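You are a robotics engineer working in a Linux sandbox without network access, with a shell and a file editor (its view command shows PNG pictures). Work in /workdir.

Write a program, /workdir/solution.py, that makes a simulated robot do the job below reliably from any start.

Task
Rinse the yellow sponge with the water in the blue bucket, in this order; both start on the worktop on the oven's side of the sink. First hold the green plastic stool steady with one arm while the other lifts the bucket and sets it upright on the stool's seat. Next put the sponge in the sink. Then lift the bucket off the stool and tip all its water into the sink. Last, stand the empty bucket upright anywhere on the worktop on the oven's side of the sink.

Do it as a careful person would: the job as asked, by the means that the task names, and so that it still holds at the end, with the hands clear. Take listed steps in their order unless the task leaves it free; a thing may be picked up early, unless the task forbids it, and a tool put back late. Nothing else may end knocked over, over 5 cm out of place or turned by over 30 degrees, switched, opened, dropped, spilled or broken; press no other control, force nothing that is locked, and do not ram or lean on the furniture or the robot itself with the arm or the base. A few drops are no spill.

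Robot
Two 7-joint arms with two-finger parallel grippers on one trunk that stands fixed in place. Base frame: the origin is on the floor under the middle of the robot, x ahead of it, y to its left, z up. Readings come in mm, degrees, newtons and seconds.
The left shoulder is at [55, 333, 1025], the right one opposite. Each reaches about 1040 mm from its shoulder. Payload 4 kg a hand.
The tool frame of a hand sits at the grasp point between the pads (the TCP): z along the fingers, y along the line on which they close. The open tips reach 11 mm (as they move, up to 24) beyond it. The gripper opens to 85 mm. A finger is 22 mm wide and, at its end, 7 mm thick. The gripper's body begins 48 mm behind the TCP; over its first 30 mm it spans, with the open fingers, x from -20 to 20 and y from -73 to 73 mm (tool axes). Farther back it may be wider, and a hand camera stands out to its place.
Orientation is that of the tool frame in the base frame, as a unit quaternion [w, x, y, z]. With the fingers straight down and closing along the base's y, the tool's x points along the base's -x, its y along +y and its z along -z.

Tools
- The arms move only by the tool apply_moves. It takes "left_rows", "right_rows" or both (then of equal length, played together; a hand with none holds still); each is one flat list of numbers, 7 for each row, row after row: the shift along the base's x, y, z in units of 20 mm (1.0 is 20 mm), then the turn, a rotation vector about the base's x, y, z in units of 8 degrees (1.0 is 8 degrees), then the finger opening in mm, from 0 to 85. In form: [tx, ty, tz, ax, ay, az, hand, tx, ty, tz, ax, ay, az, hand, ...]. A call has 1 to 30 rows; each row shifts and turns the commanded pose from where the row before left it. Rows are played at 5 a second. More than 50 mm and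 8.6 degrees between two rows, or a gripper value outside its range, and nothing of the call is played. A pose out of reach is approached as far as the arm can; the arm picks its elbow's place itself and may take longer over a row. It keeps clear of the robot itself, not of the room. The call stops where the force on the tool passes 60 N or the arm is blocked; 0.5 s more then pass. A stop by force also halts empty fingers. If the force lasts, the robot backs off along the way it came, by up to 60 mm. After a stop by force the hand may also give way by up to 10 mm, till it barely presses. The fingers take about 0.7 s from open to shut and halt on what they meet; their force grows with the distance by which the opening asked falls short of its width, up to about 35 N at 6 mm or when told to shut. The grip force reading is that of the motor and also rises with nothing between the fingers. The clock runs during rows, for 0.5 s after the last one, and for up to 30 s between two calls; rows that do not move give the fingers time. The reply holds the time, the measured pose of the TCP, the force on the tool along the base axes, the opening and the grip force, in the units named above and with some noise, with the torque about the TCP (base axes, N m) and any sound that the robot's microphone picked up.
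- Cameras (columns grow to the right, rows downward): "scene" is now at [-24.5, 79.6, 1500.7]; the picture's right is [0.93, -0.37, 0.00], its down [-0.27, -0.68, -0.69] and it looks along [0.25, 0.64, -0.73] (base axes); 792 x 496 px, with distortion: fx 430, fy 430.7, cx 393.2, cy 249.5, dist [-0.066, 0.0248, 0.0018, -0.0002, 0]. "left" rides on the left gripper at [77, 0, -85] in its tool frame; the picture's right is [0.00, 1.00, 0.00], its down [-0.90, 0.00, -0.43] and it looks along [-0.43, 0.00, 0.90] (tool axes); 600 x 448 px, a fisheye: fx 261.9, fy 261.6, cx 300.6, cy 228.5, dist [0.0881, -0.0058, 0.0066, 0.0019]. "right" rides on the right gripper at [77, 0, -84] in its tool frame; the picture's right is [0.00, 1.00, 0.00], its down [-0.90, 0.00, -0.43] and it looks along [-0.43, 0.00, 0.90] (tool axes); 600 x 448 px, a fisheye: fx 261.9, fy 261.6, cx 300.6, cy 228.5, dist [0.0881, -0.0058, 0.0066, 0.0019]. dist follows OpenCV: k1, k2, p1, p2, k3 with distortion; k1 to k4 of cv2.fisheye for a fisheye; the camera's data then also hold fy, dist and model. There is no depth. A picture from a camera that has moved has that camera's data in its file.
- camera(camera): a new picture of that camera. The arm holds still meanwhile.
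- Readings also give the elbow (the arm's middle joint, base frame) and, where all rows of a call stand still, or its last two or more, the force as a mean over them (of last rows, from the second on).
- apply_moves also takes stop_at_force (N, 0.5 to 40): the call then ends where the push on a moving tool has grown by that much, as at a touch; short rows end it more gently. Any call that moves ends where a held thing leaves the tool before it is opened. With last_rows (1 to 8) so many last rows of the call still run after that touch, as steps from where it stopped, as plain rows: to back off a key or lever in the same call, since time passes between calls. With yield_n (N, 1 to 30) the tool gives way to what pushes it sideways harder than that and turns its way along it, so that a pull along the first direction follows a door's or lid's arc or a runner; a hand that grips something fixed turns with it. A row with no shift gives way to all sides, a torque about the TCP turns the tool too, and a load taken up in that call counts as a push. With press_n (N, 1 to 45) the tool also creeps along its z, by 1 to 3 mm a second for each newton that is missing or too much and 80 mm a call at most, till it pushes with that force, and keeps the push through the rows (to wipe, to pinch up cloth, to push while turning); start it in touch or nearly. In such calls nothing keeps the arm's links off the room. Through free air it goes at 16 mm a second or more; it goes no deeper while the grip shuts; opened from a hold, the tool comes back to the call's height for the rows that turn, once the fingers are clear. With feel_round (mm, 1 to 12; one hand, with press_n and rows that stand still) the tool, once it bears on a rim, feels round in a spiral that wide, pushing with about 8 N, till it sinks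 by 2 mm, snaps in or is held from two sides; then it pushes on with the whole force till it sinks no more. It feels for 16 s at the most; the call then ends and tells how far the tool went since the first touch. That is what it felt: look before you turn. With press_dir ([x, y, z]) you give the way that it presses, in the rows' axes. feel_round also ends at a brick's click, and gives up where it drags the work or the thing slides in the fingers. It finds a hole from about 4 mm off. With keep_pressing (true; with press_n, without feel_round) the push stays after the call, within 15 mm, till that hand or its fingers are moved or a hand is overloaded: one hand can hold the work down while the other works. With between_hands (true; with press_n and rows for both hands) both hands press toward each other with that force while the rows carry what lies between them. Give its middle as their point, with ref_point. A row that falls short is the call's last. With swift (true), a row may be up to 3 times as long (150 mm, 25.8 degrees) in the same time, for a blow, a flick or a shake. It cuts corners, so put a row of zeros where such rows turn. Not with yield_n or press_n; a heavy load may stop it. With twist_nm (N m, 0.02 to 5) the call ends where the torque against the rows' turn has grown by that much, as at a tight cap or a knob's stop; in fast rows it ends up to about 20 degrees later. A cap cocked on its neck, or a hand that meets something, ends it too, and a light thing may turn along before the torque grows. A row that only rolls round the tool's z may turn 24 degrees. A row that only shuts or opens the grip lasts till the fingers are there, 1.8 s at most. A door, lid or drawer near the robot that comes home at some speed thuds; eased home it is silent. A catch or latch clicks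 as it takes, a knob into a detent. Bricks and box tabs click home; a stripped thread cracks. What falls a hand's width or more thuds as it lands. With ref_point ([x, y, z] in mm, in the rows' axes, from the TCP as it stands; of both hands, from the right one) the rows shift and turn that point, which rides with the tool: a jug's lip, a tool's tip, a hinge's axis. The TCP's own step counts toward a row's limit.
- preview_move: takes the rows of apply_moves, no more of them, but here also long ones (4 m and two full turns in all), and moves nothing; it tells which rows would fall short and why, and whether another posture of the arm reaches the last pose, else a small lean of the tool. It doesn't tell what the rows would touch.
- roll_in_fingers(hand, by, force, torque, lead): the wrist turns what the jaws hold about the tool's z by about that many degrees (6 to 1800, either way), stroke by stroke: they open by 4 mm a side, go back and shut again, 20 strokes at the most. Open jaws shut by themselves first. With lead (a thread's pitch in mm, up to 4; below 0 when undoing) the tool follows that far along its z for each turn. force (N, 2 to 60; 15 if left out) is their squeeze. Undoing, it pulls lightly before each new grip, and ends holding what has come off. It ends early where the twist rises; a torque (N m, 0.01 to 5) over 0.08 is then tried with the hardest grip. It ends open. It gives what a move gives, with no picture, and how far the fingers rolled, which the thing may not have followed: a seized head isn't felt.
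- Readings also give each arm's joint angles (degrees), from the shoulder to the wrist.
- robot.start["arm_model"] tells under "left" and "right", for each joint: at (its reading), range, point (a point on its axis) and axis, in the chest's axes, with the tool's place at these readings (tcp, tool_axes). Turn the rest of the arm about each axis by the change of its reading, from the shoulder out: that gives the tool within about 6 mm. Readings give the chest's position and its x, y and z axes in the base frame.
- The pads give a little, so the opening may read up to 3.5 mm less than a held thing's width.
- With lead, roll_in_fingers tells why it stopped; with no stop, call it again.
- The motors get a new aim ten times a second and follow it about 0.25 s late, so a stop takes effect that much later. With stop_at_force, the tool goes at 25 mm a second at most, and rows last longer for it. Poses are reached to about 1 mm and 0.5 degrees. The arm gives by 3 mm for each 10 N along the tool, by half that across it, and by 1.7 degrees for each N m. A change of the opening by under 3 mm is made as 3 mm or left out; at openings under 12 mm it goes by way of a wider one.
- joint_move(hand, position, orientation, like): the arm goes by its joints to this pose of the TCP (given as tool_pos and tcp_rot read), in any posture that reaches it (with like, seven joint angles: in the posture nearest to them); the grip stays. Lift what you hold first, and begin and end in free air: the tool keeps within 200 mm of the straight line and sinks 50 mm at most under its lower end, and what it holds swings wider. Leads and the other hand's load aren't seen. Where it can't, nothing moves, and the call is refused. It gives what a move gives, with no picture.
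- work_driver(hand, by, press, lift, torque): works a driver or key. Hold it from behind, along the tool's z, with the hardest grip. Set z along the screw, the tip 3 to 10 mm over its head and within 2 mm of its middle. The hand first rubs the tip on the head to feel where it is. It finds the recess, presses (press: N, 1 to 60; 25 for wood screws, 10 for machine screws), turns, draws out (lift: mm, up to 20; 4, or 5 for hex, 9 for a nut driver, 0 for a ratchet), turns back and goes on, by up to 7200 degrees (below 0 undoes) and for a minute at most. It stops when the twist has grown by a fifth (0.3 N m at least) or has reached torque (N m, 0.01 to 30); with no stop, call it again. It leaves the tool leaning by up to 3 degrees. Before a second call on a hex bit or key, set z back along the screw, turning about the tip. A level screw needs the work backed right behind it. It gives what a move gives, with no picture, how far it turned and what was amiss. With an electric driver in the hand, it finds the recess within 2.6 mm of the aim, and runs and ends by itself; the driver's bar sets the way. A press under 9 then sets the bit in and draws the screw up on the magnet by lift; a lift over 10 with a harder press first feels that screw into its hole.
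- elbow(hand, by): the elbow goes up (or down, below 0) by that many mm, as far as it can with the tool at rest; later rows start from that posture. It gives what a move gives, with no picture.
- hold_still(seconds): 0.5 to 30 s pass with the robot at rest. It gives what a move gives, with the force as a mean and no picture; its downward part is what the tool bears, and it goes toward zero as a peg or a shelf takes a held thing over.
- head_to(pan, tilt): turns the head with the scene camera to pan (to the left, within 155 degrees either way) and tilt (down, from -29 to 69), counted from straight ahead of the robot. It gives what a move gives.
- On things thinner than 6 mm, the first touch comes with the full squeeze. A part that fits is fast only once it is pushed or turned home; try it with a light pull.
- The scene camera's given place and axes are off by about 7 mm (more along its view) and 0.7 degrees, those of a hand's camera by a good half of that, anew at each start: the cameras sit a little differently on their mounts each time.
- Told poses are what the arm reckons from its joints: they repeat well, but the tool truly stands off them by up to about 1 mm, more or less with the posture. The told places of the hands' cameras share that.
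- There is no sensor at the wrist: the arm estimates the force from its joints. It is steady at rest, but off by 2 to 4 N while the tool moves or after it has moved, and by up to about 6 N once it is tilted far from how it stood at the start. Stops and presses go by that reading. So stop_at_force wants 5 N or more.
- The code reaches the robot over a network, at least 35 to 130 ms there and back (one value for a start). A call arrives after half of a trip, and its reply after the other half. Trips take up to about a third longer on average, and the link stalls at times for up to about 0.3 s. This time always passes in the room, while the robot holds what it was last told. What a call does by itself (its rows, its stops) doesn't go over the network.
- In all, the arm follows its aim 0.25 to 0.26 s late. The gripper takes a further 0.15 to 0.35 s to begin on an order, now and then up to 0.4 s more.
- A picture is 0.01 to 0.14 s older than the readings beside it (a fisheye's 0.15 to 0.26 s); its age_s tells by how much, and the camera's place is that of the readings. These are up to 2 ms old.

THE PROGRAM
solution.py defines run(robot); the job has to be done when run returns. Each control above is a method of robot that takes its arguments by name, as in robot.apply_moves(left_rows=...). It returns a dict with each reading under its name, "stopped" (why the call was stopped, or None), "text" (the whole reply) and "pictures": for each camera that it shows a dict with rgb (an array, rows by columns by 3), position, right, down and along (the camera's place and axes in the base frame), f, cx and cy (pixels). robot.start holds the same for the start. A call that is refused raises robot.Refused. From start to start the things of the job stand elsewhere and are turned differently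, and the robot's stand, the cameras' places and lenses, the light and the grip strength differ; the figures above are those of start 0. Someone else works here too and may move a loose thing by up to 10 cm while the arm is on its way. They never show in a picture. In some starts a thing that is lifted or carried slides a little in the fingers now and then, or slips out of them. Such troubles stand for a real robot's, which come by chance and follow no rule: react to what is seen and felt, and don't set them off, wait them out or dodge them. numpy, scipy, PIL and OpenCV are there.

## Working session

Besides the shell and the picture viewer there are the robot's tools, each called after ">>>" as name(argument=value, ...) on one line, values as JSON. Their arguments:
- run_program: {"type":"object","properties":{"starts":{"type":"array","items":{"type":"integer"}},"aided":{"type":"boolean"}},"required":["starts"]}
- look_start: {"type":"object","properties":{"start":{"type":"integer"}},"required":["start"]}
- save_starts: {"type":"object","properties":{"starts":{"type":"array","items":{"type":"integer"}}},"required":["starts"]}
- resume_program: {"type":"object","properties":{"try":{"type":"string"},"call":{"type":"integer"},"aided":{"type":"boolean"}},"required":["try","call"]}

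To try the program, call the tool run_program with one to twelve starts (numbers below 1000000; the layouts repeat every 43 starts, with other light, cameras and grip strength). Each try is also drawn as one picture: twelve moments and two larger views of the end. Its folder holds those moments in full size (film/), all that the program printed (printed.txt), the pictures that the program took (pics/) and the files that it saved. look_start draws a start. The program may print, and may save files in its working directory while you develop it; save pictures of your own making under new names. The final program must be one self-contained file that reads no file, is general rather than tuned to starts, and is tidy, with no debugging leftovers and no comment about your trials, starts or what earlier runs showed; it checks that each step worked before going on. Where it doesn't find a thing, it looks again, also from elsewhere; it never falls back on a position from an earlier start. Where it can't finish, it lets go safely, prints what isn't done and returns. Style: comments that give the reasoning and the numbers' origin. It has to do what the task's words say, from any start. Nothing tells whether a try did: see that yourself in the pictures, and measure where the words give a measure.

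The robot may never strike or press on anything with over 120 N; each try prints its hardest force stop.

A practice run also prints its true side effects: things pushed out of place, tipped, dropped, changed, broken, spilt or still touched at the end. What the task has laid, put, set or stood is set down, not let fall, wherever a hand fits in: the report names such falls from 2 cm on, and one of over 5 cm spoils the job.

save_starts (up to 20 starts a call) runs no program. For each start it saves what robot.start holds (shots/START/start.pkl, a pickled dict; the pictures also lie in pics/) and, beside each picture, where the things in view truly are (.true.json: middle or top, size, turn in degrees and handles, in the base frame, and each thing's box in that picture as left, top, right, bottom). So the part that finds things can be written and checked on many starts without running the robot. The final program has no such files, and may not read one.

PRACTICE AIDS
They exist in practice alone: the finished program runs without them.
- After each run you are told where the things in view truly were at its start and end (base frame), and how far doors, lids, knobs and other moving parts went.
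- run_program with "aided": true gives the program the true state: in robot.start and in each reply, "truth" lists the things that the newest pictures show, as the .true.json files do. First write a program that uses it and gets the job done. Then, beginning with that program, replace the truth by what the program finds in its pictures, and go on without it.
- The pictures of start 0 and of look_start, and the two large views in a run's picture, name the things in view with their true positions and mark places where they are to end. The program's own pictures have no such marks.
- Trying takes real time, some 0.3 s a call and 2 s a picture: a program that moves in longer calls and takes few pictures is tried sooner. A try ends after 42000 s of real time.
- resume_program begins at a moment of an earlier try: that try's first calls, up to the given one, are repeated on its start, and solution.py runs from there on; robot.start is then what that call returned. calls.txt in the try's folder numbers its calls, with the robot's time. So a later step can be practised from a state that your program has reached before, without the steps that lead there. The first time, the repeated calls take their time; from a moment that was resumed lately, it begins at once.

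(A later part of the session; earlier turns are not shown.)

>>> run_program(starts=[1,2,7,15,21,29], aided=true)

```text
start 1: the program ran to its end; ended at 577 s after 306 calls; force stops 0; side effects: none; picture: runs/016_start1/film.png
truly, at the start (base frame, mm): plastic stool middle [14.0, 598.0, 225.0], turned -168.0 degrees; bucket middle [458.0, 624.0, 1042.0], turned 99.0 degrees; green stool seat top [14.0, 598.0, 450.0], turned -168.0 degrees; sponge middle [796.0, 634.0, 926.0]; sink bowl inside top [543.0, 178.0, 740.0], turned -90.0 degrees; sink bowl middle [545.0, 178.0, 752.0], turned -90.0 degrees; tap spout middle [700.0, 178.0, 1182.0], turned to 0.0 degrees (shut 0.0, open 60.0); bucket handle middle [589.0, 644.0, 1148.0], turned to 93.0 degrees (shut 93.0, open -93.0); tap lever middle [778.0, 118.0, 982.0], turned to -0.0 degrees (shut 0.0, open 40.0)
truly, at the end (base frame, mm): bucket middle [-11.0, 645.0, 582.0], turned -37.0 degrees; sponge middle [752.0, 605.0, 957.0]; sink bowl inside top [543.0, 178.0, 740.0], turned -90.0 degrees; sink bowl middle [545.0, 178.0, 752.0], turned -90.0 degrees; left baking unit worktop top [538.0, 806.0, 910.0], turned -90.0 degrees; tap spout middle [700.0, 178.0, 1182.0], turned to 0.0 degrees (shut 0.0, open 60.0); plug middle [772.0, 368.0, 926.0], turned -90.0 degrees; tap lever middle [778.0, 118.0, 982.0], turned to -0.0 degrees (shut 0.0, open 40.0)
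truly, parts that move: tap spout turns from 0 (shut) to 60 (open) degrees: 0 at the start, 0 to 0 on the way, 0 at the end; bucket handle turns from 93 (shut) to -93 (open) degrees: 93 at the start, 93 to 93 on the way, 93 at the end; tap lever turns from 0 (shut) to 40 (open) degrees: -0 at the start, -0 to -0 on the way, -0 at the end; kitchen scale tare button slides from 0 (shut) to 2 (open) mm: -0 at the start, -0 to -0 on the way, -0 at the end; top baking unit drawer slides from 0 (shut) to 475 (open) mm: 0 at the start, 0 to 0 on the way, 0 at the end; top deck oven temperature dial turns from 0 (shut) to 270 (open) degrees: -0 at the start, -0 to -0 on the way, -0 at the end; bottom deck oven temperature dial turns from 0 (shut) to 270 (open) degrees: -0 at the start, -0 to -0 on the way, -0 at the end; second baking unit drawer slides from 0 (shut) to 475 (open) mm: 0 at the start, 0 to 0 on the way, 0 at the end
45, 582] y-127 t0 sp [752, 605, 957]
   #194 sight sponge hand False None 910.0 None
   #197 sight sponge head True [788, 640] y34 err [36, 35] 910.0 seen 175 stray 0.00 firm 13
   #200 sight sponge hand False None 910.0 None
   #203 sight sponge head True [788, 640] y37 err [36, 35] 910.0 seen 210 stray 0.00 firm 25
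   #206 sight sponge hand False None 910.0 None
   #209 sight sponge head True [786, 639] y36 err [34, 34] 910.0 seen 207 stray 0.00 firm 20
   #215 sight sponge hand False None 910.0 None
   #218 sight sponge head False None 910.0 None
   #221 sight sponge head False None 910.0 None
   #224 sight sponge head False None 910.0 None
Hitch: the sponge was not found.
 465.0 #224 == let_go | b [-11, 645, 582] y-127 t0 sp [752, 605, 957]
   #230 sight sponge hand False None 910.0 None
   #233 sight sponge head True [787, 640] y36 err [35, 35] 910.0 seen 208 stray 0.00 firm 23
   #236 sight sponge hand False None 910.0 None
   #239 sight sponge head True [780, 635] y35 err [28, 30] 910.0 seen 173 stray 0.00 firm 21
   #242 sight sponge hand False None 910.0 None
   #245 sight sponge head False None 910.0 None
   #248 sight sponge head True [778, 633] y35 err [26, 28] 910.0 seen 150 stray 0.00 firm 17
      REFUSED joint_move it found no way there; nothing moved
   #255 sight sponge hand False None 910.0 None
   #258 sight sponge head False None 910.0 None
   #261 sight sponge head False None 910.0 None
   #264 sight sponge head False None 910.0 None
Hitch: the sponge was not found.
 526.6 #264 == let_go | b [-11, 645, 582] y-127 t0 sp [752, 605, 957]
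   #269 sight sponge hand False None 910.0 None
   #272 sight sponge head True [782, 636] y36 err [30, 31] 910.0 seen 156 stray 0.00 firm 16
   #275 sight sponge hand False None 910.0 None
   #278 sight sponge head False None 910.0 None
   #281 sight sponge head True [775, 634] y37 err [23, 29] 910.0 seen 179 stray 0.00 firm 18
   #284 sight sponge hand False None 910.0 None
   #287 sight sponge head False None 910.0 None
   #290 sight sponge head True [773, 633] y37 err [21, 28] 910.0 seen 179 stray 0.00 firm 18
   #296 sight sponge hand False None 910.0 None
   #299 sight sponge head False None 910.0 None
   #302 sight sponge head False None 910.0 None
   #305 sight sponge head False None 910.0 None
Hitch: the sponge was not found.
 577.0 #305 == let_go | b [-11, 645, 582] y-127 t0 sp [752, 605, 957]
Not done: put the sponge in the sink; tip the water into the sink and stand the bucket on the worktop.

start 2: the program ran to its end; ended at 350 s after 150 calls; force stops 0; side effects: none; picture: runs/016_start2/film.png
truly, at the start (base frame, mm): plastic stool middle [140.0, -613.0, 225.0], turned -5.0 degrees; bucket middle [579.0, -174.0, 1042.0], turned 90.0 degrees; green stool seat top [140.0, -613.0, 450.0], turned -5.0 degrees; sponge middle [877.0, -274.0, 926.0]; sink bowl inside top [743.0, -622.0, 740.0], turned -90.0 degrees; sink bowl middle [745.0, -622.0, 752.0], turned -90.0 degrees; left baking unit worktop top [738.0, 7.0, 910.0], turned -90.0 degrees; kitchen scale tare button middle [524.0, 68.0, 929.0], slid to -0.0 (shut 0.0, open 2.0); bucket handle middle [712.0, -175.0, 1148.0], turned to 93.0 degrees (shut 93.0, open -93.0); kitchen scale middle [610.0, 123.0, 919.0], turned -90.0 degrees; top baking unit drawer middle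 [675.0, 45.0, 787.0], slid to 0.0 (shut 0.0, open 475.0)
truly, at the end (base frame, mm): plastic stool middle [141.0, -622.0, 225.0], turned -6.0 degrees; bucket middle [581.0, -185.0, 1042.0], turned 34.0 degrees; green stool seat top [141.0, -622.0, 450.0], turned -6.0 degrees; sink bowl inside top [743.0, -622.0, 740.0], turned -90.0 degrees; sink bowl middle [745.0, -622.0, 752.0], turned -90.0 degrees; left baking unit worktop top [738.0, 7.0, 910.0], turned -90.0 degrees; left baking unit sink cupboard door middle [477.0, -428.0, 443.0], turned to 0.0 degrees (shut 0.0, open 94.0); bucket handle middle [656.0, -295.0, 1148.0], turned to 93.0 degrees (shut 93.0, open -93.0)
truly, parts that move: kitchen scale tare button slides from 0 (shut) to 2 (open) mm: -0 at the start, -0 to -0 on the way, -0 at the end; bucket handle turns from 93 (shut) to -93 (open) degrees: 93 at the start, 80.2 to 93 on the way, 93 at the end; top baking unit drawer slides from 0 (shut) to 475 (open) mm: 0 at the start, 0 to 0 on the way, 0 at the end; tap spout turns from 0 (shut) to 60 (open) degrees: 0 at the start, 0 to 0 on the way, 0 at the end; tap lever turns from 0 (shut) to 40 (open) degrees: -0 at the start, -0 to -0 on the way, -0 at the end; right baking unit sink cupboard door turns from 0 (shut) to 94 (open) degrees: 0 at the start, 0 to 0 on the way, 0 at the end; left baking unit sink cupboard door turns from 0 (shut) to 94 (open) degrees: 0 at the start, 0 to 0 on the way, 0 at the end; dial turns from 0 (shut) to 355 (open) degrees: 0 at the start, 0 to 0 on the way, 0 at the end
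95 t93 st [141, -622] -6 sp [691, -524, 756]
 307.6 #125  weight 2.7 F [-2.5, 3.0, -2.7] w 6.8 q [-36, 51, -3, 44, -82, 101, 7] | b [707, -297, 1114] y-95 t93 st [141, -622] -6 sp [691, -524, 756]
      REFUSED joint_move it found no way there; nothing moved
 311.2 #126  follow ok F [-2.8, 4.0, -2.2] w 6.8 q [-46, 62, -8, 37, -89, 106, 4] | b [708, -393, 1124] y-104 t107 st [141, -622] -6 sp [691, -524, 756]
 312.4 #127  weight 2.2 F [-2.8, 4.0, -2.2] w 6.8 q [-46, 62, -8, 37, -89, 106, 4] | b [708, -392, 1124] y-104 t107 st [141, -622] -6 sp [691, -524, 756]
 314.5 #128  weight 2.2 F [-2.9, 3.9, -2.2] w 6.8 q [-46, 62, -8, 37, -89, 106, 4] | b [708, -392, 1124] y-104 t107 st [141, -622] -6 sp [691, -524, 756]
 324.0 #134  weight 3.3 F [-0.2, 0.3, -3.3] w 6.8 q [-6, 22, -5, 47, -24, 97, 4] | b [585, -275, 1104] y-60 t31 st [141, -622] -6 sp [691, -524, 756]
 325.2 #135  weight 3.3 F [-0.3, 0.3, -3.3] w 6.8 q [-6, 22, -5, 47, -24, 97, 4] | b [585, -275, 1104] y-60 t31 st [141, -622] -6 sp [691, -524, 756]
 325.2 #135 == pour | b [585, -275, 1104] y-60 t31 st [141, -622] -6 sp [691, -524, 756]
 328.2 #137  weight 2.7 F [-2.5, 1.0, -2.7] w 6.8 q [-6, 30, 0, 29, -29, 108, 5] | b [611, -299, 1125] y-58 t31 st [141, -622] -6 sp [691, -524, 756]
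 331.2 #138  reach 3 7 TOUCH off [0, 0, -3] F [-1.1, 2.3, -0.9] w 6.8 q [-6, 25, 0, 46, -27, 97, 10] | b [610, -300, 1076] y-58 t31 st [141, -622] -6 sp [691, -524, 756]
 335.9 #139  reach 2 18 free off [0, 0, 0] F [-2.9, 0.7, -0.1] w 6.8 q [15, 20, 0, 57, -9, 86, -1] | b [597, -240, 1066] y-55 t17 st [141, -622] -6 sp [691, -524, 756]
 340.6 #140  reach 1 18 free off [-1, 0, 2] F [-2.1, -0.6, 2.9] w 6.8 q [36, 23, 2, 63, 13, 80, -20] | b [583, -194, 1043] y-55 t0 st [141, -622] -6 sp [691, -524, 756]
 342.0 #141  reach 1 14 TOUCH off [-1, 0, 2] F [-3.1, 1.2, 2.2] w 6.8 q [36, 23, 2, 63, 13, 80, -20] | b [583, -194, 1043] y-55 t0 st [141, -622] -6 sp [691, -524, 756]
 345.6 #143  reach 0  free off [1, 0, 0] F [-1.3, -0.1, 0.9] w 60.1 q [36, 27, 1, 40, 12, 98, -16] | b [581, -185, 1042] y-56 t0 st [141, -622] -6 sp [691, -524, 756]
 347.2 #144 == set_bucket_down | b [581, -185, 1042] y-56 t0 st [141, -622] -6 sp [691, -524, 756]
   #147 sight bucket hand True [582, -182] y104 err [1, 3] 160 910.0 seen 777 stray 0.00 firm 266
   kitchen [750, -621] 270.4 ('err', [7, 1])
   heading 305 lead 5.0
 349.8 #147 measured bucket [582, -182] y305 err [1, 3] 1 | b [581, -185, 1042] y-56 t0 st [141, -622] -6 sp [691, -524, 756]
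Done.

start 7: the program ran to its end; ended at 782 s after 392 calls; force stops 0; side effects: none; picture: runs/016_start7/film.png
truly, at the start (base frame, mm): plastic stool middle [494.0, 69.0, 225.0], turned 163.0 degrees; bucket middle [374.0, 592.0, 1042.0], turned 179.0 degrees; green stool seat top [494.0, 69.0, 450.0], turned 163.0 degrees; sponge middle [197.0, 1034.0, 926.0]; sink bowl middle [772.0, 794.0, 752.0], turned 0.0 degrees; left baking unit worktop top [144.0, 788.0, 910.0], turned 0.0 degrees; bucket handle middle [377.0, 725.0, 1148.0], turned to 93.0 degrees (shut 93.0, open -93.0)
truly, at the end (base frame, mm): plastic stool middle [487.0, 68.0, 225.0], turned 166.0 degrees; bucket middle [347.0, 763.0, 1042.0], turned 155.0 degrees; green stool seat top [487.0, 68.0, 450.0], turned 166.0 degrees; sink bowl inside top [772.0, 793.0, 740.0], turned 0.0 degrees; sink bowl middle [772.0, 794.0, 752.0], turned 0.0 degrees; bucket handle middle [402.0, 884.0, 1148.0], turned to 93.0 degrees (shut 93.0, open -93.0)
truly, parts that move: bucket handle turns from 93 (shut) to -93 (open) degrees: 93 at the start, 82 to 93 on the way, 93 at the end; right baking unit sink cupboard door turns from 0 (shut) to 94 (open) degrees: 0 at the start, 0 to 0 on the way, 0 at the end; left baking unit sink cupboard door turns from 0 (shut) to 94 (open) degrees: 0 at the start, 0 to 0 on the way, 0 at the end; top baking unit drawer slides from 0 (shut) to 475 (open) mm: 0 at the start, 0 to 0 on the way, 0 at the end; kitchen scale tare button slides from 0 (shut) to 2 (open) mm: -0 at the start, -0 to -0 on the way, -0 at the end; second baking unit drawer slides from 0 (shut) to 475 (open) mm: 0 at the start, 0 to 0 on the way, 0 at the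 end; tap spout turns from 0 (shut) to 60 (open) degrees: 0 at the start, 0 to 0 on the way, 0 at the end; tap lever turns from 0 (shut) to 40 (open) degrees: -0 at the start, -0 to -0 on the way, -0 at the end
 [777, 538, 1106] y-253 t89 st [487, 68] 166 sp [708, 734, 756]
 732.6 #365  follow STRAYED want [-65, 72, -54, 24, -45, 76, -9] F [0.5, -1.1, -2.0] w 11.7 q [-61, 68, -22, 24, -76, 83, -5] | b [754, 627, 1116] y-235 t102 st [487, 68] 166 sp [708, 734, 756]
 733.8 #366  weight 1.7 F [0.3, -1.1, -1.7] w 11.7 q [-61, 68, -22, 24, -76, 83, -5] | b [754, 627, 1115] y-235 t102 st [487, 68] 166 sp [708, 734, 756]
 735.9 #367  weight 1.7 F [0.2, -1.0, -1.7] w 11.7 q [-61, 68, -22, 24, -76, 83, -5] | b [754, 627, 1115] y-235 t102 st [487, 68] 166 sp [708, 734, 756]
 746.5 #373  weight 2.6 F [-1.1, 0.3, -2.6] w 9.9 q [-38, 36, -51, 45, 21, 58, -22] | b [787, 503, 1094] y58 t38 st [487, 68] 166 sp [708, 734, 756]
 747.7 #374  weight 2.7 F [-1.1, 0.3, -2.7] w 9.9 q [-38, 36, -51, 45, 21, 58, -22] | b [787, 503, 1094] y58 t38 st [487, 68] 166 sp [708, 734, 756]
 747.7 #374 == pour | b [787, 503, 1094] y58 t38 st [487, 68] 166 sp [708, 734, 756]
 755.4 #377  weight 4.1 F [1.3, 0.9, -4.1] w 9.9 q [-110, 23, -43, 58, -27, 80, 31] | b [313, 849, 1118] y75 t38 st [487, 68] 166 sp [708, 734, 756]
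 758.1 #378  reach 3 7 TOUCH off [0, 0, 6] F [-2.3, 1.2, -2.5] w 9.9 q [-113, 23, -43, 67, -29, 74, 36] | b [312, 848, 1078] y76 t39 st [487, 68] 166 sp [708, 734, 756]
 762.9 #379  reach 2 18 free off [0, -1, 12] F [-1.4, 1.1, 1.1] w 9.9 q [-113, 4, -46, 88, -33, 58, 43] | b [340, 804, 1071] y69 t22 st [487, 68] 166 sp [708, 734, 756]
 767.8 #380  reach 1 18 free off [0, 0, 8] F [1.1, 3.6, 7.7] w 11.1 q [-112, -10, -55, 106, -31, 39, 43] | b [361, 776, 1051] y64 t5 st [487, 68] 166 sp [708, 734, 756]
 769.3 #381  reach 1 14 TOUCH off [-1, 0, 5] F [-0.7, 1.2, 3.5] w 11.7 q [-111, -9, -55, 107, -30, 38, 43] | b [352, 770, 1046] y66 t2 st [487, 68] 166 sp [708, 734, 756]
 770.5 #382  reach 1 14 TOUCH off [-1, 0, 4] F [0.0, -0.3, 1.9] w 12.0 q [-110, -9, -54, 107, -30, 37, 42] | b [349, 765, 1044] y67 t1 st [487, 68] 166 sp [708, 734, 756]
 775.8 #384  reach 0  free off [1, 1, -2] F [0.0, 0.7, 0.7] w 60.0 q [-109, -12, -49, 96, -32, 50, 40] | b [347, 763, 1042] y65 t0 st [487, 68] 166 sp [708, 734, 756]
 777.4 #385 == set_bucket_down | b [347, 763, 1042] y65 t0 st [487, 68] 166 sp [708, 734, 756]
   #388 sight bucket hand True [346, 766] y-58 err [-1, 3] -123 910.0 seen 765 stray 0.00 firm 242
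   kitchen [772, 800] 360.2 ('err', [0, 7])
   heading 65 lead 6.5
 782.2 #388 measured bucket [346, 766] y65 err [-1, 3] 0 | b [347, 763, 1042] y65 t0 st [487, 68] 166 sp [708, 734, 756]
Done.

start 15: the program ran to its end; ended at 402 s after 160 calls; force stops 0; side effects: none; picture: runs/016_start15/film.png
truly, at the start (base frame, mm): plastic stool middle [-10.0, 630.0, 225.0], turned 143.0 degrees; bucket middle [543.0, 721.0, 1042.0], turned 178.0 degrees; green stool seat top [-10.0, 630.0, 450.0], turned 143.0 degrees; sponge middle [791.0, 723.0, 926.0]; sink bowl inside top [693.0, 328.0, 740.0], turned -90.0 degrees; sink bowl middle [695.0, 328.0, 752.0], turned -90.0 degrees; pastry brush middle [560.0, -220.0, 916.0], turned -178.0 degrees; oil pot middle [520.0, -330.0, 933.0], turned 90.0 degrees
truly, at the end (base frame, mm): plastic stool middle [-10.0, 631.0, 225.0], turned 143.0 degrees; bucket middle [575.0, 776.0, 1042.0], turned 170.0 degrees; green stool seat top [-10.0, 631.0, 450.0], turned 143.0 degrees; sink bowl inside top [693.0, 328.0, 740.0], turned -90.0 degrees; sink bowl middle [695.0, 328.0, 752.0], turned -90.0 degrees; bucket handle middle [597.0, 906.0, 1148.0], turned to 93.0 degrees (shut 93.0, open -93.0)
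truly, parts that move: bucket handle turns from 93 (shut) to -93 (open) degrees: 93 at the start, 79.5 to 93 on the way, 93 at the end; kitchen scale tare button slides from 0 (shut) to 2 (open) mm: -0 at the start, -0 to -0 on the way, -0 at the end; left baking unit sink cupboard door turns from 0 (shut) to 94 (open) degrees: 0 at the start, 0 to 0 on the way, 0 at the end; top baking unit drawer slides from 0 (shut) to 475 (open) mm: 0 at the start, 0 to 0 on the way, 0 at the end; bottom deck oven temperature dial turns from 0 (shut) to 270 (open) degrees: 0 at the start, 0 to 0 on the way, 0 at the end; tap spout turns from 0 (shut) to 60 (open) degrees: 0 at the start, 0 to 0 on the way, 0 at the end; second baking unit drawer slides from 0 (shut) to 475 (open) mm: 0 at the start, 0 to 0 on the way, 0 at the end; tap lever turns from 0 (shut) to 40 (open) degrees: -0 at the start, -0 to -0 on the way, -0 at the end
27] | b [544, 67, 1105] y66 t89 st [-10, 631] 143 sp [628, 262, 756]
 353.8 #136  weight 3.4 F [0.8, 0.1, -3.4] w 11.2 q [-29, 30, -20, 86, -77, 87, 27] | b [544, 67, 1105] y66 t89 st [-10, 631] 143 sp [628, 262, 756]
      REFUSED joint_move it found no way there; nothing moved
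 357.2 #137  follow ok F [0.0, 1.0, -3.2] w 11.2 q [-36, 45, -19, 75, -79, 97, 22] | b [583, 152, 1113] y87 t102 st [-10, 631] 143 sp [628, 262, 756]
 358.4 #138  weight 3.5 F [-0.4, 0.0, -3.5] w 11.2 q [-37, 45, -19, 75, -79, 97, 23] | b [583, 151, 1114] y87 t103 st [-10, 631] 143 sp [628, 262, 756]
 360.4 #139  weight 3.5 F [-0.4, 0.1, -3.5] w 11.2 q [-37, 45, -19, 75, -79, 97, 23] | b [583, 151, 1114] y87 t103 st [-10, 631] 143 sp [628, 262, 756]
 370.7 #145  weight 5.2 F [-0.7, 0.1, -5.2] w 8.7 q [-59, 10, -100, 81, -4, 64, -15] | b [441, 63, 1097] y14 t36 st [-10, 631] 143 sp [628, 262, 756]
 371.8 #146  weight 5.2 F [-0.7, 0.2, -5.2] w 8.7 q [-59, 10, -100, 81, -4, 64, -15] | b [441, 63, 1097] y14 t36 st [-10, 631] 143 sp [628, 262, 756]
 371.8 #146 == pour | b [441, 63, 1097] y14 t36 st [-10, 631] 143 sp [628, 262, 756]
 379.1 #149  weight 4.6 F [-0.8, -0.5, -4.6] w 8.7 q [-60, 34, -12, 28, -16, 85, -4] | b [508, 839, 1115] y88 t36 st [-10, 631] 143 sp [628, 262, 756]
 381.8 #150  reach 3 7 TOUCH off [0, -1, 7] F [-2.4, 0.0, -2.2] w 8.7 q [-61, 31, -12, 42, -17, 76, -1] | b [505, 839, 1078] y88 t36 st [-10, 631] 143 sp [628, 262, 756]
 386.4 #151  reach 2 18 free off [0, 1, 15] F [-1.3, -0.1, -1.4] w 8.7 q [-40, 30, -5, 44, 1, 72, -12] | b [547, 800, 1070] y84 t21 st [-10, 631] 143 sp [628, 262, 756]
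 392.0 #152  reach 1 18 free off [0, 1, 7] F [-1.5, -0.6, 0.6] w 10.4 q [-21, 35, 3, 47, 18, 71, -23] | b [574, 775, 1043] y80 t0 st [-10, 631] 143 sp [628, 262, 756]
 393.4 #153  reach 1 14 TOUCH off [1, 1, 7] F [-1.9, 0.6, -0.3] w 10.9 q [-21, 35, 3, 48, 18, 69, -23] | b [575, 775, 1043] y80 t0 st [-10, 631] 143 sp [628, 262, 756]
 397.8 #155  reach 0  free off [-1, 0, -1] F [-1.2, 0.5, -1.7] w 59.9 q [-21, 41, 3, 22, 16, 89, -18] | b [575, 776, 1042] y80 t0 st [-10, 631] 143 sp [628, 262, 756]
 399.3 #156 == set_bucket_down | b [575, 776, 1042] y80 t0 st [-10, 631] 143 sp [628, 262, 756]
   #159 sight bucket hand True [576, 776] y-44 err [1, 0] -124 910.0 seen 571 stray 0.00 firm 141
   kitchen [695, 326] 269.5 ('err', [2, -2])
   heading 80 lead 5.0
 402.2 #159 measured bucket [576, 776] y80 err [1, 0] 0 | b [575, 776, 1042] y80 t0 st [-10, 631] 143 sp [628, 262, 756]
Done.

start 21: the program ran to its end; ended at 938 s after 395 calls; force stops 0; side effects: none; picture: runs/016_start21/film.png
truly, at the start (base frame, mm): plastic stool middle [6.0, 578.0, 225.0], turned -104.0 degrees; bucket middle [580.0, 631.0, 1042.0], turned -92.0 degrees; green stool seat top [6.0, 578.0, 450.0], turned -104.0 degrees; sponge middle [806.0, 749.0, 926.0]; sink bowl inside top [593.0, 128.0, 740.0], turned -90.0 degrees; sink bowl middle [595.0, 128.0, 752.0], turned -90.0 degrees; bucket handle middle [447.0, 637.0, 1148.0], turned to 93.0 degrees (shut 93.0, open -93.0); tap spout middle [750.0, 128.0, 1182.0], turned to 0.0 degrees (shut 0.0, open 60.0)
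truly, at the end (base frame, mm): plastic stool middle [5.0, 581.0, 225.0], turned -104.0 degrees; bucket middle [561.0, 565.0, 1042.0], turned -161.0 degrees; green stool seat top [5.0, 581.0, 450.0], turned -104.0 degrees; sink bowl inside top [593.0, 128.0, 740.0], turned -90.0 degrees; sink bowl middle [595.0, 128.0, 752.0], turned -90.0 degrees; bucket handle middle [516.0, 690.0, 1148.0], turned to 93.0 degrees (shut 93.0, open -93.0); tap spout middle [750.0, 128.0, 1182.0], turned to 0.0 degrees (shut 0.0, open 60.0); plug middle [822.0, 318.0, 926.0], turned -90.0 degrees
truly, parts that move: bucket handle turns from 93 (shut) to -93 (open) degrees: 93 at the start, 79.1 to 93 on the way, 93 at the end; tap spout turns from 0 (shut) to 60 (open) degrees: 0 at the start, 0 to 0 on the way, 0 at the end; kitchen scale tare button slides from 0 (shut) to 2 (open) mm: -0 at the start, -0 to -0 on the way, -0 at the end; left baking unit sink cupboard door turns from 0 (shut) to 94 (open) degrees: 0 at the start, 0 to 0 on the way, 0 at the end; top baking unit drawer slides from 0 (shut) to 475 (open) mm: 0 at the start, 0 to 0 on the way, 0 at the end; bottom deck oven temperature dial turns from 0 (shut) to 270 (open) degrees: -0 at the start, -0 to -0 on the way, -0 at the end; top deck oven temperature dial turns from 0 (shut) to 270 (open) degrees: -0 at the start, -0 to -0 on the way, -0 at the end; second baking unit drawer slides from 0 (shut) to 475 (open) mm: 0 at the start, 0 to 0 on the way, 0 at the end
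-91, 82, 44] | b [498, -53, 1124] y86 t107 st [5, 581] -104 sp [536, 58, 756]
 870.6 #362  weight 2.7 F [-3.3, -2.9, -2.7] w 9.8 q [-28, 30, -27, 109, -91, 82, 44] | b [498, -53, 1124] y86 t107 st [5, 581] -104 sp [536, 58, 756]
 872.8 #363  weight 2.7 F [-3.2, -3.2, -2.7] w 9.8 q [-28, 30, -27, 109, -91, 82, 44] | b [498, -53, 1124] y86 t107 st [5, 581] -104 sp [536, 58, 756]
 883.7 #369  weight 3.7 F [-1.8, -1.2, -3.7] w 8.2 q [-16, 5, -72, 72, -17, 87, -6] | b [250, -20, 1101] y30 t35 st [5, 581] -104 sp [536, 58, 756]
 884.9 #370  weight 3.8 F [-1.9, -1.3, -3.8] w 8.2 q [-16, 5, -72, 72, -17, 87, -6] | b [250, -20, 1101] y30 t35 st [5, 581] -104 sp [536, 58, 756]
 884.9 #370 == pour | b [250, -20, 1101] y30 t35 st [5, 581] -104 sp [536, 58, 756]
 892.7 #374  weight 4.8 F [-2.6, -1.9, -4.8] w 8.2 q [-48, 29, -8, 31, -22, 105, 0] | b [507, 653, 1120] y-245 t35 st [5, 581] -104 sp [536, 58, 756]
 895.5 #375  reach 3 7 TOUCH off [0, 0, 3] F [-3.2, -1.5, -1.8] w 8.2 q [-49, 25, -8, 46, -22, 95, 5] | b [508, 653, 1078] y-245 t35 st [5, 581] -104 sp [536, 58, 756]
 900.2 #376  reach 2 18 free off [0, 0, 8] F [-2.6, -0.3, 0.7] w 7.4 q [-28, 22, -6, 52, -3, 88, -8] | b [536, 603, 1069] y-247 t20 st [5, 581] -104 sp [536, 58, 756]
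 905.1 #377  reach 1 18 free off [-1, -1, 3] F [-1.3, -1.9, 0.7] w 9.8 q [-7, 26, -4, 57, 15, 84, -23] | b [559, 568, 1043] y-251 t0 st [5, 581] -104 sp [536, 58, 756]
 906.5 #378  reach 1 14 TOUCH off [0, 0, 2] F [-3.2, -1.1, -0.6] w 9.8 q [-7, 26, -3, 58, 16, 83, -24] | b [559, 568, 1043] y-251 t0 st [5, 581] -104 sp [536, 58, 756]
 911.2 #380  reach 0  free off [-1, 0, 0] F [-1.9, -2.7, 0.3] w 60.1 q [-6, 30, -3, 34, 15, 101, -20] | b [561, 565, 1042] y-251 t0 st [5, 581] -104 sp [536, 58, 756]
 913.0 #381 == set_bucket_down | b [561, 565, 1042] y-251 t0 st [5, 581] -104 sp [536, 58, 756]
   #384 sight bucket hand True [561, 555] y-61 err [0, -10] -170 910.0 seen 436 stray 0.00 firm 65
   kitchen [593, 142] 270.0 ('err', [0, 14])
   heading 205 lead 0.0
 928.1 #388  follow STRAYED want [48, 42, 2, 42, 138, -43, -124] F [-0.2, 0.6, -2.1] w 85.0 q [107, -22, -31, 63, 114, 30, -39] | b [561, 565, 1042] y-251 t0 st [5, 581] -104 sp [536, 58, 756]
   #394 sight bucket hand True [558, 566] y205 err [-3, 1] 96 910.0 seen 515 stray 0.00 firm 84
   kitchen [593, 144] 270.1 ('err', [0, 16])
   heading 105 lead 4.4
 937.6 #394 measured bucket [558, 566] y105 err [-3, 1] -3 | b [561, 565, 1042] y-251 t0 st [5, 581] -104 sp [536, 58, 756]
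Done.

start 29: the program ran to its end; ended at 128 s after 42 calls; force stops 0; side effects: none; picture: runs/016_start29/film.png
truly, at the start (base frame, mm): plastic stool middle [480.0, -177.0, 225.0], turned 141.0 degrees; bucket middle [741.0, -725.0, 1042.0], turned -93.0 degrees; green stool seat top [480.0, -177.0, 450.0], turned 141.0 degrees; sponge middle [528.0, -849.0, 926.0]; sink bowl inside top [128.0, -893.0, 740.0], turned 180.0 degrees; sink bowl middle [128.0, -894.0, 752.0], turned 180.0 degrees; bucket handle middle [608.0, -718.0, 1148.0], turned to 93.0 degrees (shut 93.0, open -93.0)
truly, at the end (base frame, mm): plastic stool middle [480.0, -177.0, 225.0], turned 141.0 degrees; bucket middle [741.0, -725.0, 1042.0], turned -93.0 degrees; green stool seat top [480.0, -177.0, 450.0], turned 141.0 degrees; sponge middle [528.0, -849.0, 926.0]; sink bowl inside top [128.0, -893.0, 740.0], turned 180.0 degrees; sink bowl middle [128.0, -894.0, 752.0], turned 180.0 degrees
truly, parts that move: bucket handle turns from 93 (shut) to -93 (open) degrees: 93 at the start, 93 to 93 on the way, 93 at the end; kitchen scale tare button slides from 0 (shut) to 2 (open) mm: -0 at the start, -0 to -0 on the way, -0 at the end; top baking unit drawer slides from 0 (shut) to 475 (open) mm: 0 at the start, 0 to 0 on the way, 0 at the end; left baking unit sink cupboard door turns from 0 (shut) to 94 (open) degrees: 0 at the start, 0 to 0 on the way, 0 at the end
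| b [741, -725, 1042] y-183 t0 st [480, -177] 141 sp [528, -849, 926]
   PLAN hold 16s ('left', 'leg', 30, 'right sc -42 rooms [0, 40] scores [-47, 39] grip 6')
   no route 2s
Hitch: no route leads to the stool.
  44.5 #16 == let_go | b [741, -725, 1042] y-183 t0 st [480, -177] 141 sp [528, -849, 926]
   #21 sight bucket hand True [748, -726] y180 err [7, -1] 3 910.0 seen 686 stray 0.00 firm 213
   kitchen [123, -901] 181.0 ('err', [-5, -8])
   heading 180 lead 3.3
  70.6 #21 measured bucket [748, -726] y180 err [7, -1] 3 | b [741, -725, 1042] y-183 t0 st [480, -177] 141 sp [528, -849, 926]
   #25 sight stool hand True [475, -172] y50 err [-5, 5] 0 0.0 seen 966 stray 0.00 firm 114
  81.6 #25 measured stool [475, -172] y50 err [-5, 5] 0 | b [741, -725, 1042] y-183 t0 st [480, -177] 141 sp [528, -849, 926]
   PLAN hold 1s []
Hitch: no way was found to hold the stool and bring the bucket.
  81.6 #25 == let_go | b [741, -725, 1042] y-183 t0 st [480, -177] 141 sp [528, -849, 926]
   #29 sight bucket hand True [747, -727] y180 err [6, -2] 3 910.0 seen 679 stray 0.00 firm 178
   kitchen [124, -901] 180.9 ('err', [-4, -8])
   heading 180 lead 3.2
  92.4 #29 measured bucket [747, -727] y180 err [6, -2] 3 | b [741, -725, 1042] y-183 t0 st [480, -177] 141 sp [528, -849, 926]
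   #33 sight stool hand True [476, -173] y50 err [-4, 4] 0 0.0 seen 991 stray 0.00 firm 119
 104.2 #33 measured stool [476, -173] y50 err [-4, 4] 0 | b [741, -725, 1042] y-183 t0 st [480, -177] 141 sp [528, -849, 926]
   PLAN hold 1s []
Hitch: no way was found to hold the stool and bring the bucket.
 104.2 #33 == let_go | b [741, -725, 1042] y-183 t0 st [480, -177] 141 sp [528, -849, 926]
   #37 sight bucket hand True [747, -727] y180 err [6, -2] 3 910.0 seen 680 stray 0.00 firm 171
   kitchen [123, -901] 180.9 ('err', [-5, -8])
   heading 180 lead 4.7
 116.1 #37 measured bucket [747, -727] y180 err [6, -2] 3 | b [741, -725, 1042] y-183 t0 st [480, -177] 141 sp [528, -849, 926]
   #42 sight stool hand True [476, -171] y50 err [-4, 6] 0 0.0 seen 756 stray 0.00 firm 93
 128.2 #42 measured stool [476, -171] y50 err [-4, 6] 0 | b [741, -725, 1042] y-183 t0 st [480, -177] 141 sp [528, -849, 926]
   PLAN hold 1s []
Hitch: no way was found to hold the stool and bring the bucket.
 128.2 #42 == let_go | b [741, -725, 1042] y-183 t0 st [480, -177] 141 sp [528, -849, 926]
Not done: set the bucket on the held stool; put the sponge in the sink; tip the water into the sink and stand the bucket on the worktop.
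```

```bash
cd /workdir; for s in 1 7 21; do echo "--- $s"; grep -v "weight\|follow ok\|kitchen\|heading" runs/016_start$s/printed.txt | sed 's/ | b .* sp / sp /; s/ q \[[^]]*\]//' | awk '/PLAN hold/{print} /Hitch/{print; next} /sponge/{f=1} f&&!/Hitch/{print}' | head -48 | cut -c1-150; done
```

```text
--- 1
   PLAN hold 24s ('right', 'press', 40, 'left sc 0 rooms [40, 21] scores [37, 3] grip 8')
Hitch: the stool does not show where it was.
   PLAN hold 20s ('right', 'press', 39, 'left sc 8 rooms [40, 33] scores [38, 12] grip 5')
   #83 sight sponge head True [792, 641] y52 err [-4, 7] 910.0 seen 188 stray 0.00 firm 28
   #87 sight sponge hand True [796, 641] y57 err [0, 7] 910.0 seen 264 stray 0.00 firm 44
 243.3 #87 measured sponge [796, 641] y57 err [0, 7] sp [796, 634, 926]
   PLAN pour 15s left sc 18 rooms [28, 40, 40] scores [26, 33, 38] grip 8
   PLAN sponge 1s []
   PLAN drag 1s ('left', 40, [-115, -61, 0])
 263.6 #89  grip 0 F [0.2, -0.6, 0.8] w 0.0 sp [796, 634, 926]
   #92 recheck sponge [803, 632] y57 err [7, -2] seen 253 stray 0.00 firm 36
 273.6 #93  reach 0  free off [0, 0, -1] F [1.4, 0.3, 0.1] w 0.0 sp [796, 634, 926]
 275.9 #94  reach 1 14 free off [0, 1, 1] F [0.6, 0.2, 1.7] w 0.0 sp [796, 634, 926]
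 276.9 #95  reach 1 6 free off [0, 0, -5] F [1.0, 0.2, 3.2] w 0.0 sp [796, 634, 926]
 282.7 #96  reach 2 20 free off [1, 0, -8] F [1.3, 0.6, 0.2] w 0.0 sp [752, 605, 957]
 284.3 #97  reach 3  free off [-1, 0, 1] F [0.7, -0.3, -0.3] w 0.0 sp [752, 605, 957]
   #101 sight sponge hand False None 910.0 None
   #104 sight sponge head True [781, 635] y33 err [29, 30] 910.0 seen 184 stray 0.00 firm 16
   #113 sight sponge hand False None 910.0 None
   #116 sight sponge head False None 910.0 None
   #119 sight sponge head False None 910.0 None
   #122 sight sponge head False None 910.0 None
   #125 sight sponge hand False None 910.0 None
   #128 sight sponge head False None 910.0 None
   #131 sight sponge head False None 910.0 None
   #134 sight sponge head False None 910.0 None
   #139 sight sponge hand False None 910.0 None
   #142 sight sponge head False None 910.0 None
   #145 sight sponge head False None 910.0 None
   #148 sight sponge head False None 910.0 None
Hitch: the sponge was not found.
 363.2 #148 == let_go sp [752, 605, 957]
   #153 sight sponge hand False None 910.0 None
   #156 sight sponge head False None 910.0 None
   #159 sight sponge head False None 910.0 None
   #162 sight sponge head False None 910.0 None
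   #165 sight sponge hand False None 910.0 None
   #168 sight sponge head True [786, 639] y35 err [34, 34] 910.0 seen 165 stray 0.00 firm 13
   #171 sight sponge hand False None 910.0 None
   #174 sight sponge head True [785, 639] y36 err [33, 34] 910.0 seen 174 stray 0.00 firm 17
   #180 sight sponge hand False None 910.0 None
   #183 sight sponge head False None 910.0 None
   #186 sight sponge head False None 910.0 None
   #189 sight sponge head False None 910.0 None
Hitch: the sponge was not found.
 419.3 #189 == let_go sp [752, 605, 957]
   #194 sight sponge hand False None 910.0 None
   #197 sight sponge head True [788, 640] y34 err [36, 35] 910.0 seen 175 stray 0.00 firm 13
--- 7
   PLAN hold 3s ('right', 'leg', 34, 'left sc 33 rooms [40, 40] scores [39, 40] grip 2')
   #53 sight sponge head True [206, 1062] y32 err [9, 28] 910.0 seen 198 stray 0.00 firm 13
   #57 sight sponge hand True [195, 1038] y22 err [-2, 4] 910.0 seen 246 stray 0.00 firm 40
 131.3 #57 measured sponge [195, 1038] y22 err [-2, 4] sp [197, 1034, 926]
   PLAN pour 7s left sc 24 rooms [40, 40, 40] scores [39, 33, 40] grip 4
   PLAN sponge 1s []
   PLAN drag 1s ('left', 40, [-11, -130, 0])
 142.5 #58  grip 0 F [0.6, 0.1, 0.4] w 0.0 sp [197, 1034, 926]
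   #61 recheck sponge [201, 1035] y22 err [4, 1] seen 304 stray 0.00 firm 34
 152.5 #62  reach 0  free off [0, 0, 0] F [-1.8, 1.0, -1.2] w 0.0 sp [197, 1034, 926]
 154.9 #63  reach 1 14 free off [0, 0, 1] F [-2.1, 0.3, 2.2] w 0.0 sp [197, 1034, 926]
 155.8 #64  reach 1 6 free off [0, 1, -6] F [-0.4, 1.0, 5.8] w 0.0 sp [198, 1034, 926]
 161.7 #65  reach 2 20 free off [0, 0, -8] F [-2.1, 1.9, 0.1] w 0.0 sp [209, 1031, 926]
 163.3 #66  reach 3  free off [-1, 1, 1] F [-1.7, -0.2, -3.2] w 0.0 sp [209, 1031, 926]
   #70 sight sponge hand True [207, 1035] y-16 err [-2, 4] 910.0 seen 303 stray 0.00 firm 51
 173.0 #70 measured sponge [207, 1035] y-16 err [-2, 4] sp [209, 1031, 926]
 173.0 #70 == drag_sponge sp [209, 1031, 926]
   PLAN sponge 2s left sc -1 rooms [19, 40] scores [3, 26] grip 6
   PLAN drag 1s ('left', 40, [6, -130, 0])
 178.2 #71  grip 0 F [-1.8, 1.6, -0.3] w 0.0 sp [209, 1031, 926]
   #74 recheck sponge [212, 1032] y-15 err [3, 1] seen 238 stray 0.00 firm 31
 186.8 #75  reach 0  free off [-1, 0, 0] F [-1.8, 1.3, 0.5] w 0.0 sp [209, 1031, 926]
 189.2 #76  reach 1 14 free off [0, 0, 1] F [-0.4, 0.7, 2.3] w 0.0 sp [209, 1031, 926]
 190.3 #77  reach 1 6 free off [0, 0, -6] F [-1.3, 0.5, 5.9] w 0.0 sp [210, 1030, 926]
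 196.2 #78  reach 2 20 free off [-1, 0, -9] F [-1.4, 2.3, 0.2] w 0.0 sp [203, 968, 943]
 197.8 #79  reach 3  free off [0, 0, 0] F [-0.6, 1.7, -0.2] w 0.0 sp [203, 968, 943]
   #83 sight sponge hand False None 910.0 None
   #86 sight sponge head False None 910.0 None
   #89 sight sponge head False None 910.0 None
   #92 sight sponge head False None 910.0 None
   #95 sight sponge head False None 910.0 None
   #98 sight sponge head False None 910.0 None
   #101 sight sponge head False None 910.0 None
   #104 sight sponge hand True [198, 988] y21 err [-5, 20] 910.0 seen 156 stray 0.00 firm 20
   #111 sight sponge hand True [196, 982] y14 err [-7, 14] 910.0 seen 183 stray 0.00 firm 17
   #114 sight sponge hand False None 910.0 None
   #117 sight sponge head False None 910.0 None
   #120 sight sponge head False None 910.0 None
   #123 sight sponge head False None 910.0 None
   #126 sight sponge hand False None 910.0 None
   #129 sight sponge head True [218, 1013] y49 err [15, 45] 910.0 seen 194 stray 0.00 firm 22
Hitch: the sponge was not found.
 269.9 #129 == let_go sp [203, 968, 943]
   #132 sight sponge hand False None 910.0 None
   #135 sight sponge head False None 910.0 None
   #138 sight sponge head False None 910.0 None
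   #141 sight sponge head False None 910.0 None
   #144 sight sponge hand True [196, 980] y14 err [-7, 12] 910.0 seen 161 stray 0.00 firm 14
--- 21
   PLAN hold 18s ('right', 'press', 13, 'left sc 0 rooms [40, 28] scores [39, 3] grip 6')
Hitch: the stool does not show where it was.
   PLAN hold 21s ('right', 'press', 33, 'left sc -12 rooms [40, 16] scores [3, -4] grip 5')
Hitch: the stool does not show where it was.
   PLAN hold 20s ('right', 'press', 15, 'left sc -2 rooms [40, 19] scores [5, 6] grip 5')
   #136 sight sponge head False None 910.0 None
   #139 sight sponge head True [781, 732] y126 err [-25, -17] 910.0 seen 207 stray 0.00 firm 14
   #144 sight sponge hand True [799, 749] y110 err [-7, 0] 910.0 seen 178 stray 0.00 firm 28
 362.8 #144 measured sponge [799, 749] y110 err [-7, 0] sp [806, 749, 926]
   PLAN pour 15s left sc 10 rooms [21, 29, 40] scores [16, 22, 38] grip 2
   PLAN sponge 0s []
   PLAN drag 1s ('left', 40, [-90, -94, 0])
 381.5 #145  grip 0 F [-1.9, -3.0, -0.4] w 0.0 sp [806, 749, 926]
   #148 recheck sponge [801, 750] y107 err [-5, 1] seen 135 stray 0.00 firm 20
 386.2 #149  reach 0  free off [0, 0, -1] F [-2.7, -4.0, 0.6] w 0.0 sp [806, 749, 926]
 388.6 #150  reach 1 14 free off [0, 0, 1] F [-1.6, -2.9, 1.9] w 0.0 sp [806, 749, 926]
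 389.6 #151  reach 1 6 free off [0, 0, -6] F [-3.1, -4.5, 4.1] w 0.0 sp [806, 749, 926]
 395.4 #152  reach 2 20 free off [0, -1, -9] F [-0.6, -1.6, 1.1] w 0.0 sp [725, 663, 956]
 397.0 #153  reach 3  free off [0, 1, 1] F [-3.6, -4.1, -1.0] w 0.0 sp [708, 682, 943]
   #157 sight sponge hand False None 910.0 None
   #160 sight sponge head True [712, 676] y156 err [4, -6] 910.0 seen 217 stray 0.00 firm 16
   #169 sight sponge hand True [718, 701] y153 err [10, 19] 910.0 seen 196 stray 0.06 firm 16
 426.0 #169 measured sponge [718, 701] y153 err [10, 19] sp [708, 682, 943]
 426.0 #169 == drag_sponge sp [708, 682, 943]
   PLAN sponge 3s left sc 28 rooms [33, 40] scores [32, 38] grip 3
   #177 recheck sponge [699, 670] y155 err [-9, -12] seen 158 stray 0.00 firm 28
Hitch: the sponge does not show where it was.
 450.2 #178 == let_go sp [708, 682, 943]
   #181 sight sponge hand False None 910.0 None
   #184 sight sponge head True [712, 676] y153 err [4, -6] 910.0 seen 218 stray 0.00 firm 15
   #187 sight sponge hand False None 910.0 None
   #190 sight sponge head True [711, 676] y155 err [3, -6] 910.0 seen 213 stray 0.00 firm 15
   #193 sight sponge head True [711, 676] y153 err [3, -6] 910.0 seen 219 stray 0.00 firm 13
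   #198 sight sponge hand False None 910.0 None
   #201 sight sponge head False None 910.0 None
   #204 sight sponge head False None 910.0 None
   #207 sight sponge head False None 910.0 None
Hitch: the sponge was not found.
 491.7 #207 == let_go sp [708, 682, 943]
   #213 sight sponge hand False None 910.0 None
   #216 sight sponge head True [711, 677] y155 err [3, -5] 910.0 seen 215 stray 0.00 firm 16
   #219 sight sponge hand True [715, 705] y154 err [7, 23] 910.0 seen 162 stray 0.00 firm 14
 509.5 #219 measured sponge [715, 705] y154 err [7, 23] sp [708, 682, 943]
   PLAN pour 16s left sc 10 rooms [21, 39, 40] scores [17, 37, 40] grip 4
   PLAN sponge 3s left sc 25 rooms [29, 40] scores [29, 39] grip 3
   #224 recheck sponge [711, 695] y155 err [3, 13] seen 149 stray 0.00 firm 22
 538.6 #225  reach 0  free off [0, 0, -1] F [-1.1, -1.2, -0.1] w 80.0 sp [708, 682, 943]
 542.6 #226  reach 1 14 free off [0, 1, 1] F [-3.3, -3.1, 2.7] w 80.0 sp [708, 682, 942]
```

```bash
cd /workdir && ls && wc -l src/*.py dbg.py && cat build.sh
```

```text
aided.py
build.sh
dbg.py
dev.py
e1.py
e2.py
e3.py
e4.py
e5.py
e6.py
geo.py
kin.py
mont.py
ov.py
pics
rect.py
runs
shots
solution.py
src
start0
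t1.py
t10.py
t11.py
t12.py
t13.py
t14.py
t15.py
t16.py
t17.py
t18.py
t19.py
t2.py
t20.py
t21.py
t3.py
t4.py
t5.py
t6.py
t7.py
t8.py
t9.py
tab.py
tab2.py
v
xlib.py
  198 src/10_arms.py
  234 src/20_room.py
  167 src/30_search.py
  415 src/40_plans.py
  141 src/50_body.py
  338 src/60_sight.py
  142 src/65_eyes.py
  266 src/70_job.py
   83 dbg.py
 1984 total
#!/bin/bash
cd /workdir
if [ "$1" = final ]; then cat src/*.py > solution.py; else cat src/*.py dbg.py > solution.py; fi
python3 -c "import ast;ast.parse(open('solution.py').read())" && wc -l solution.py
```

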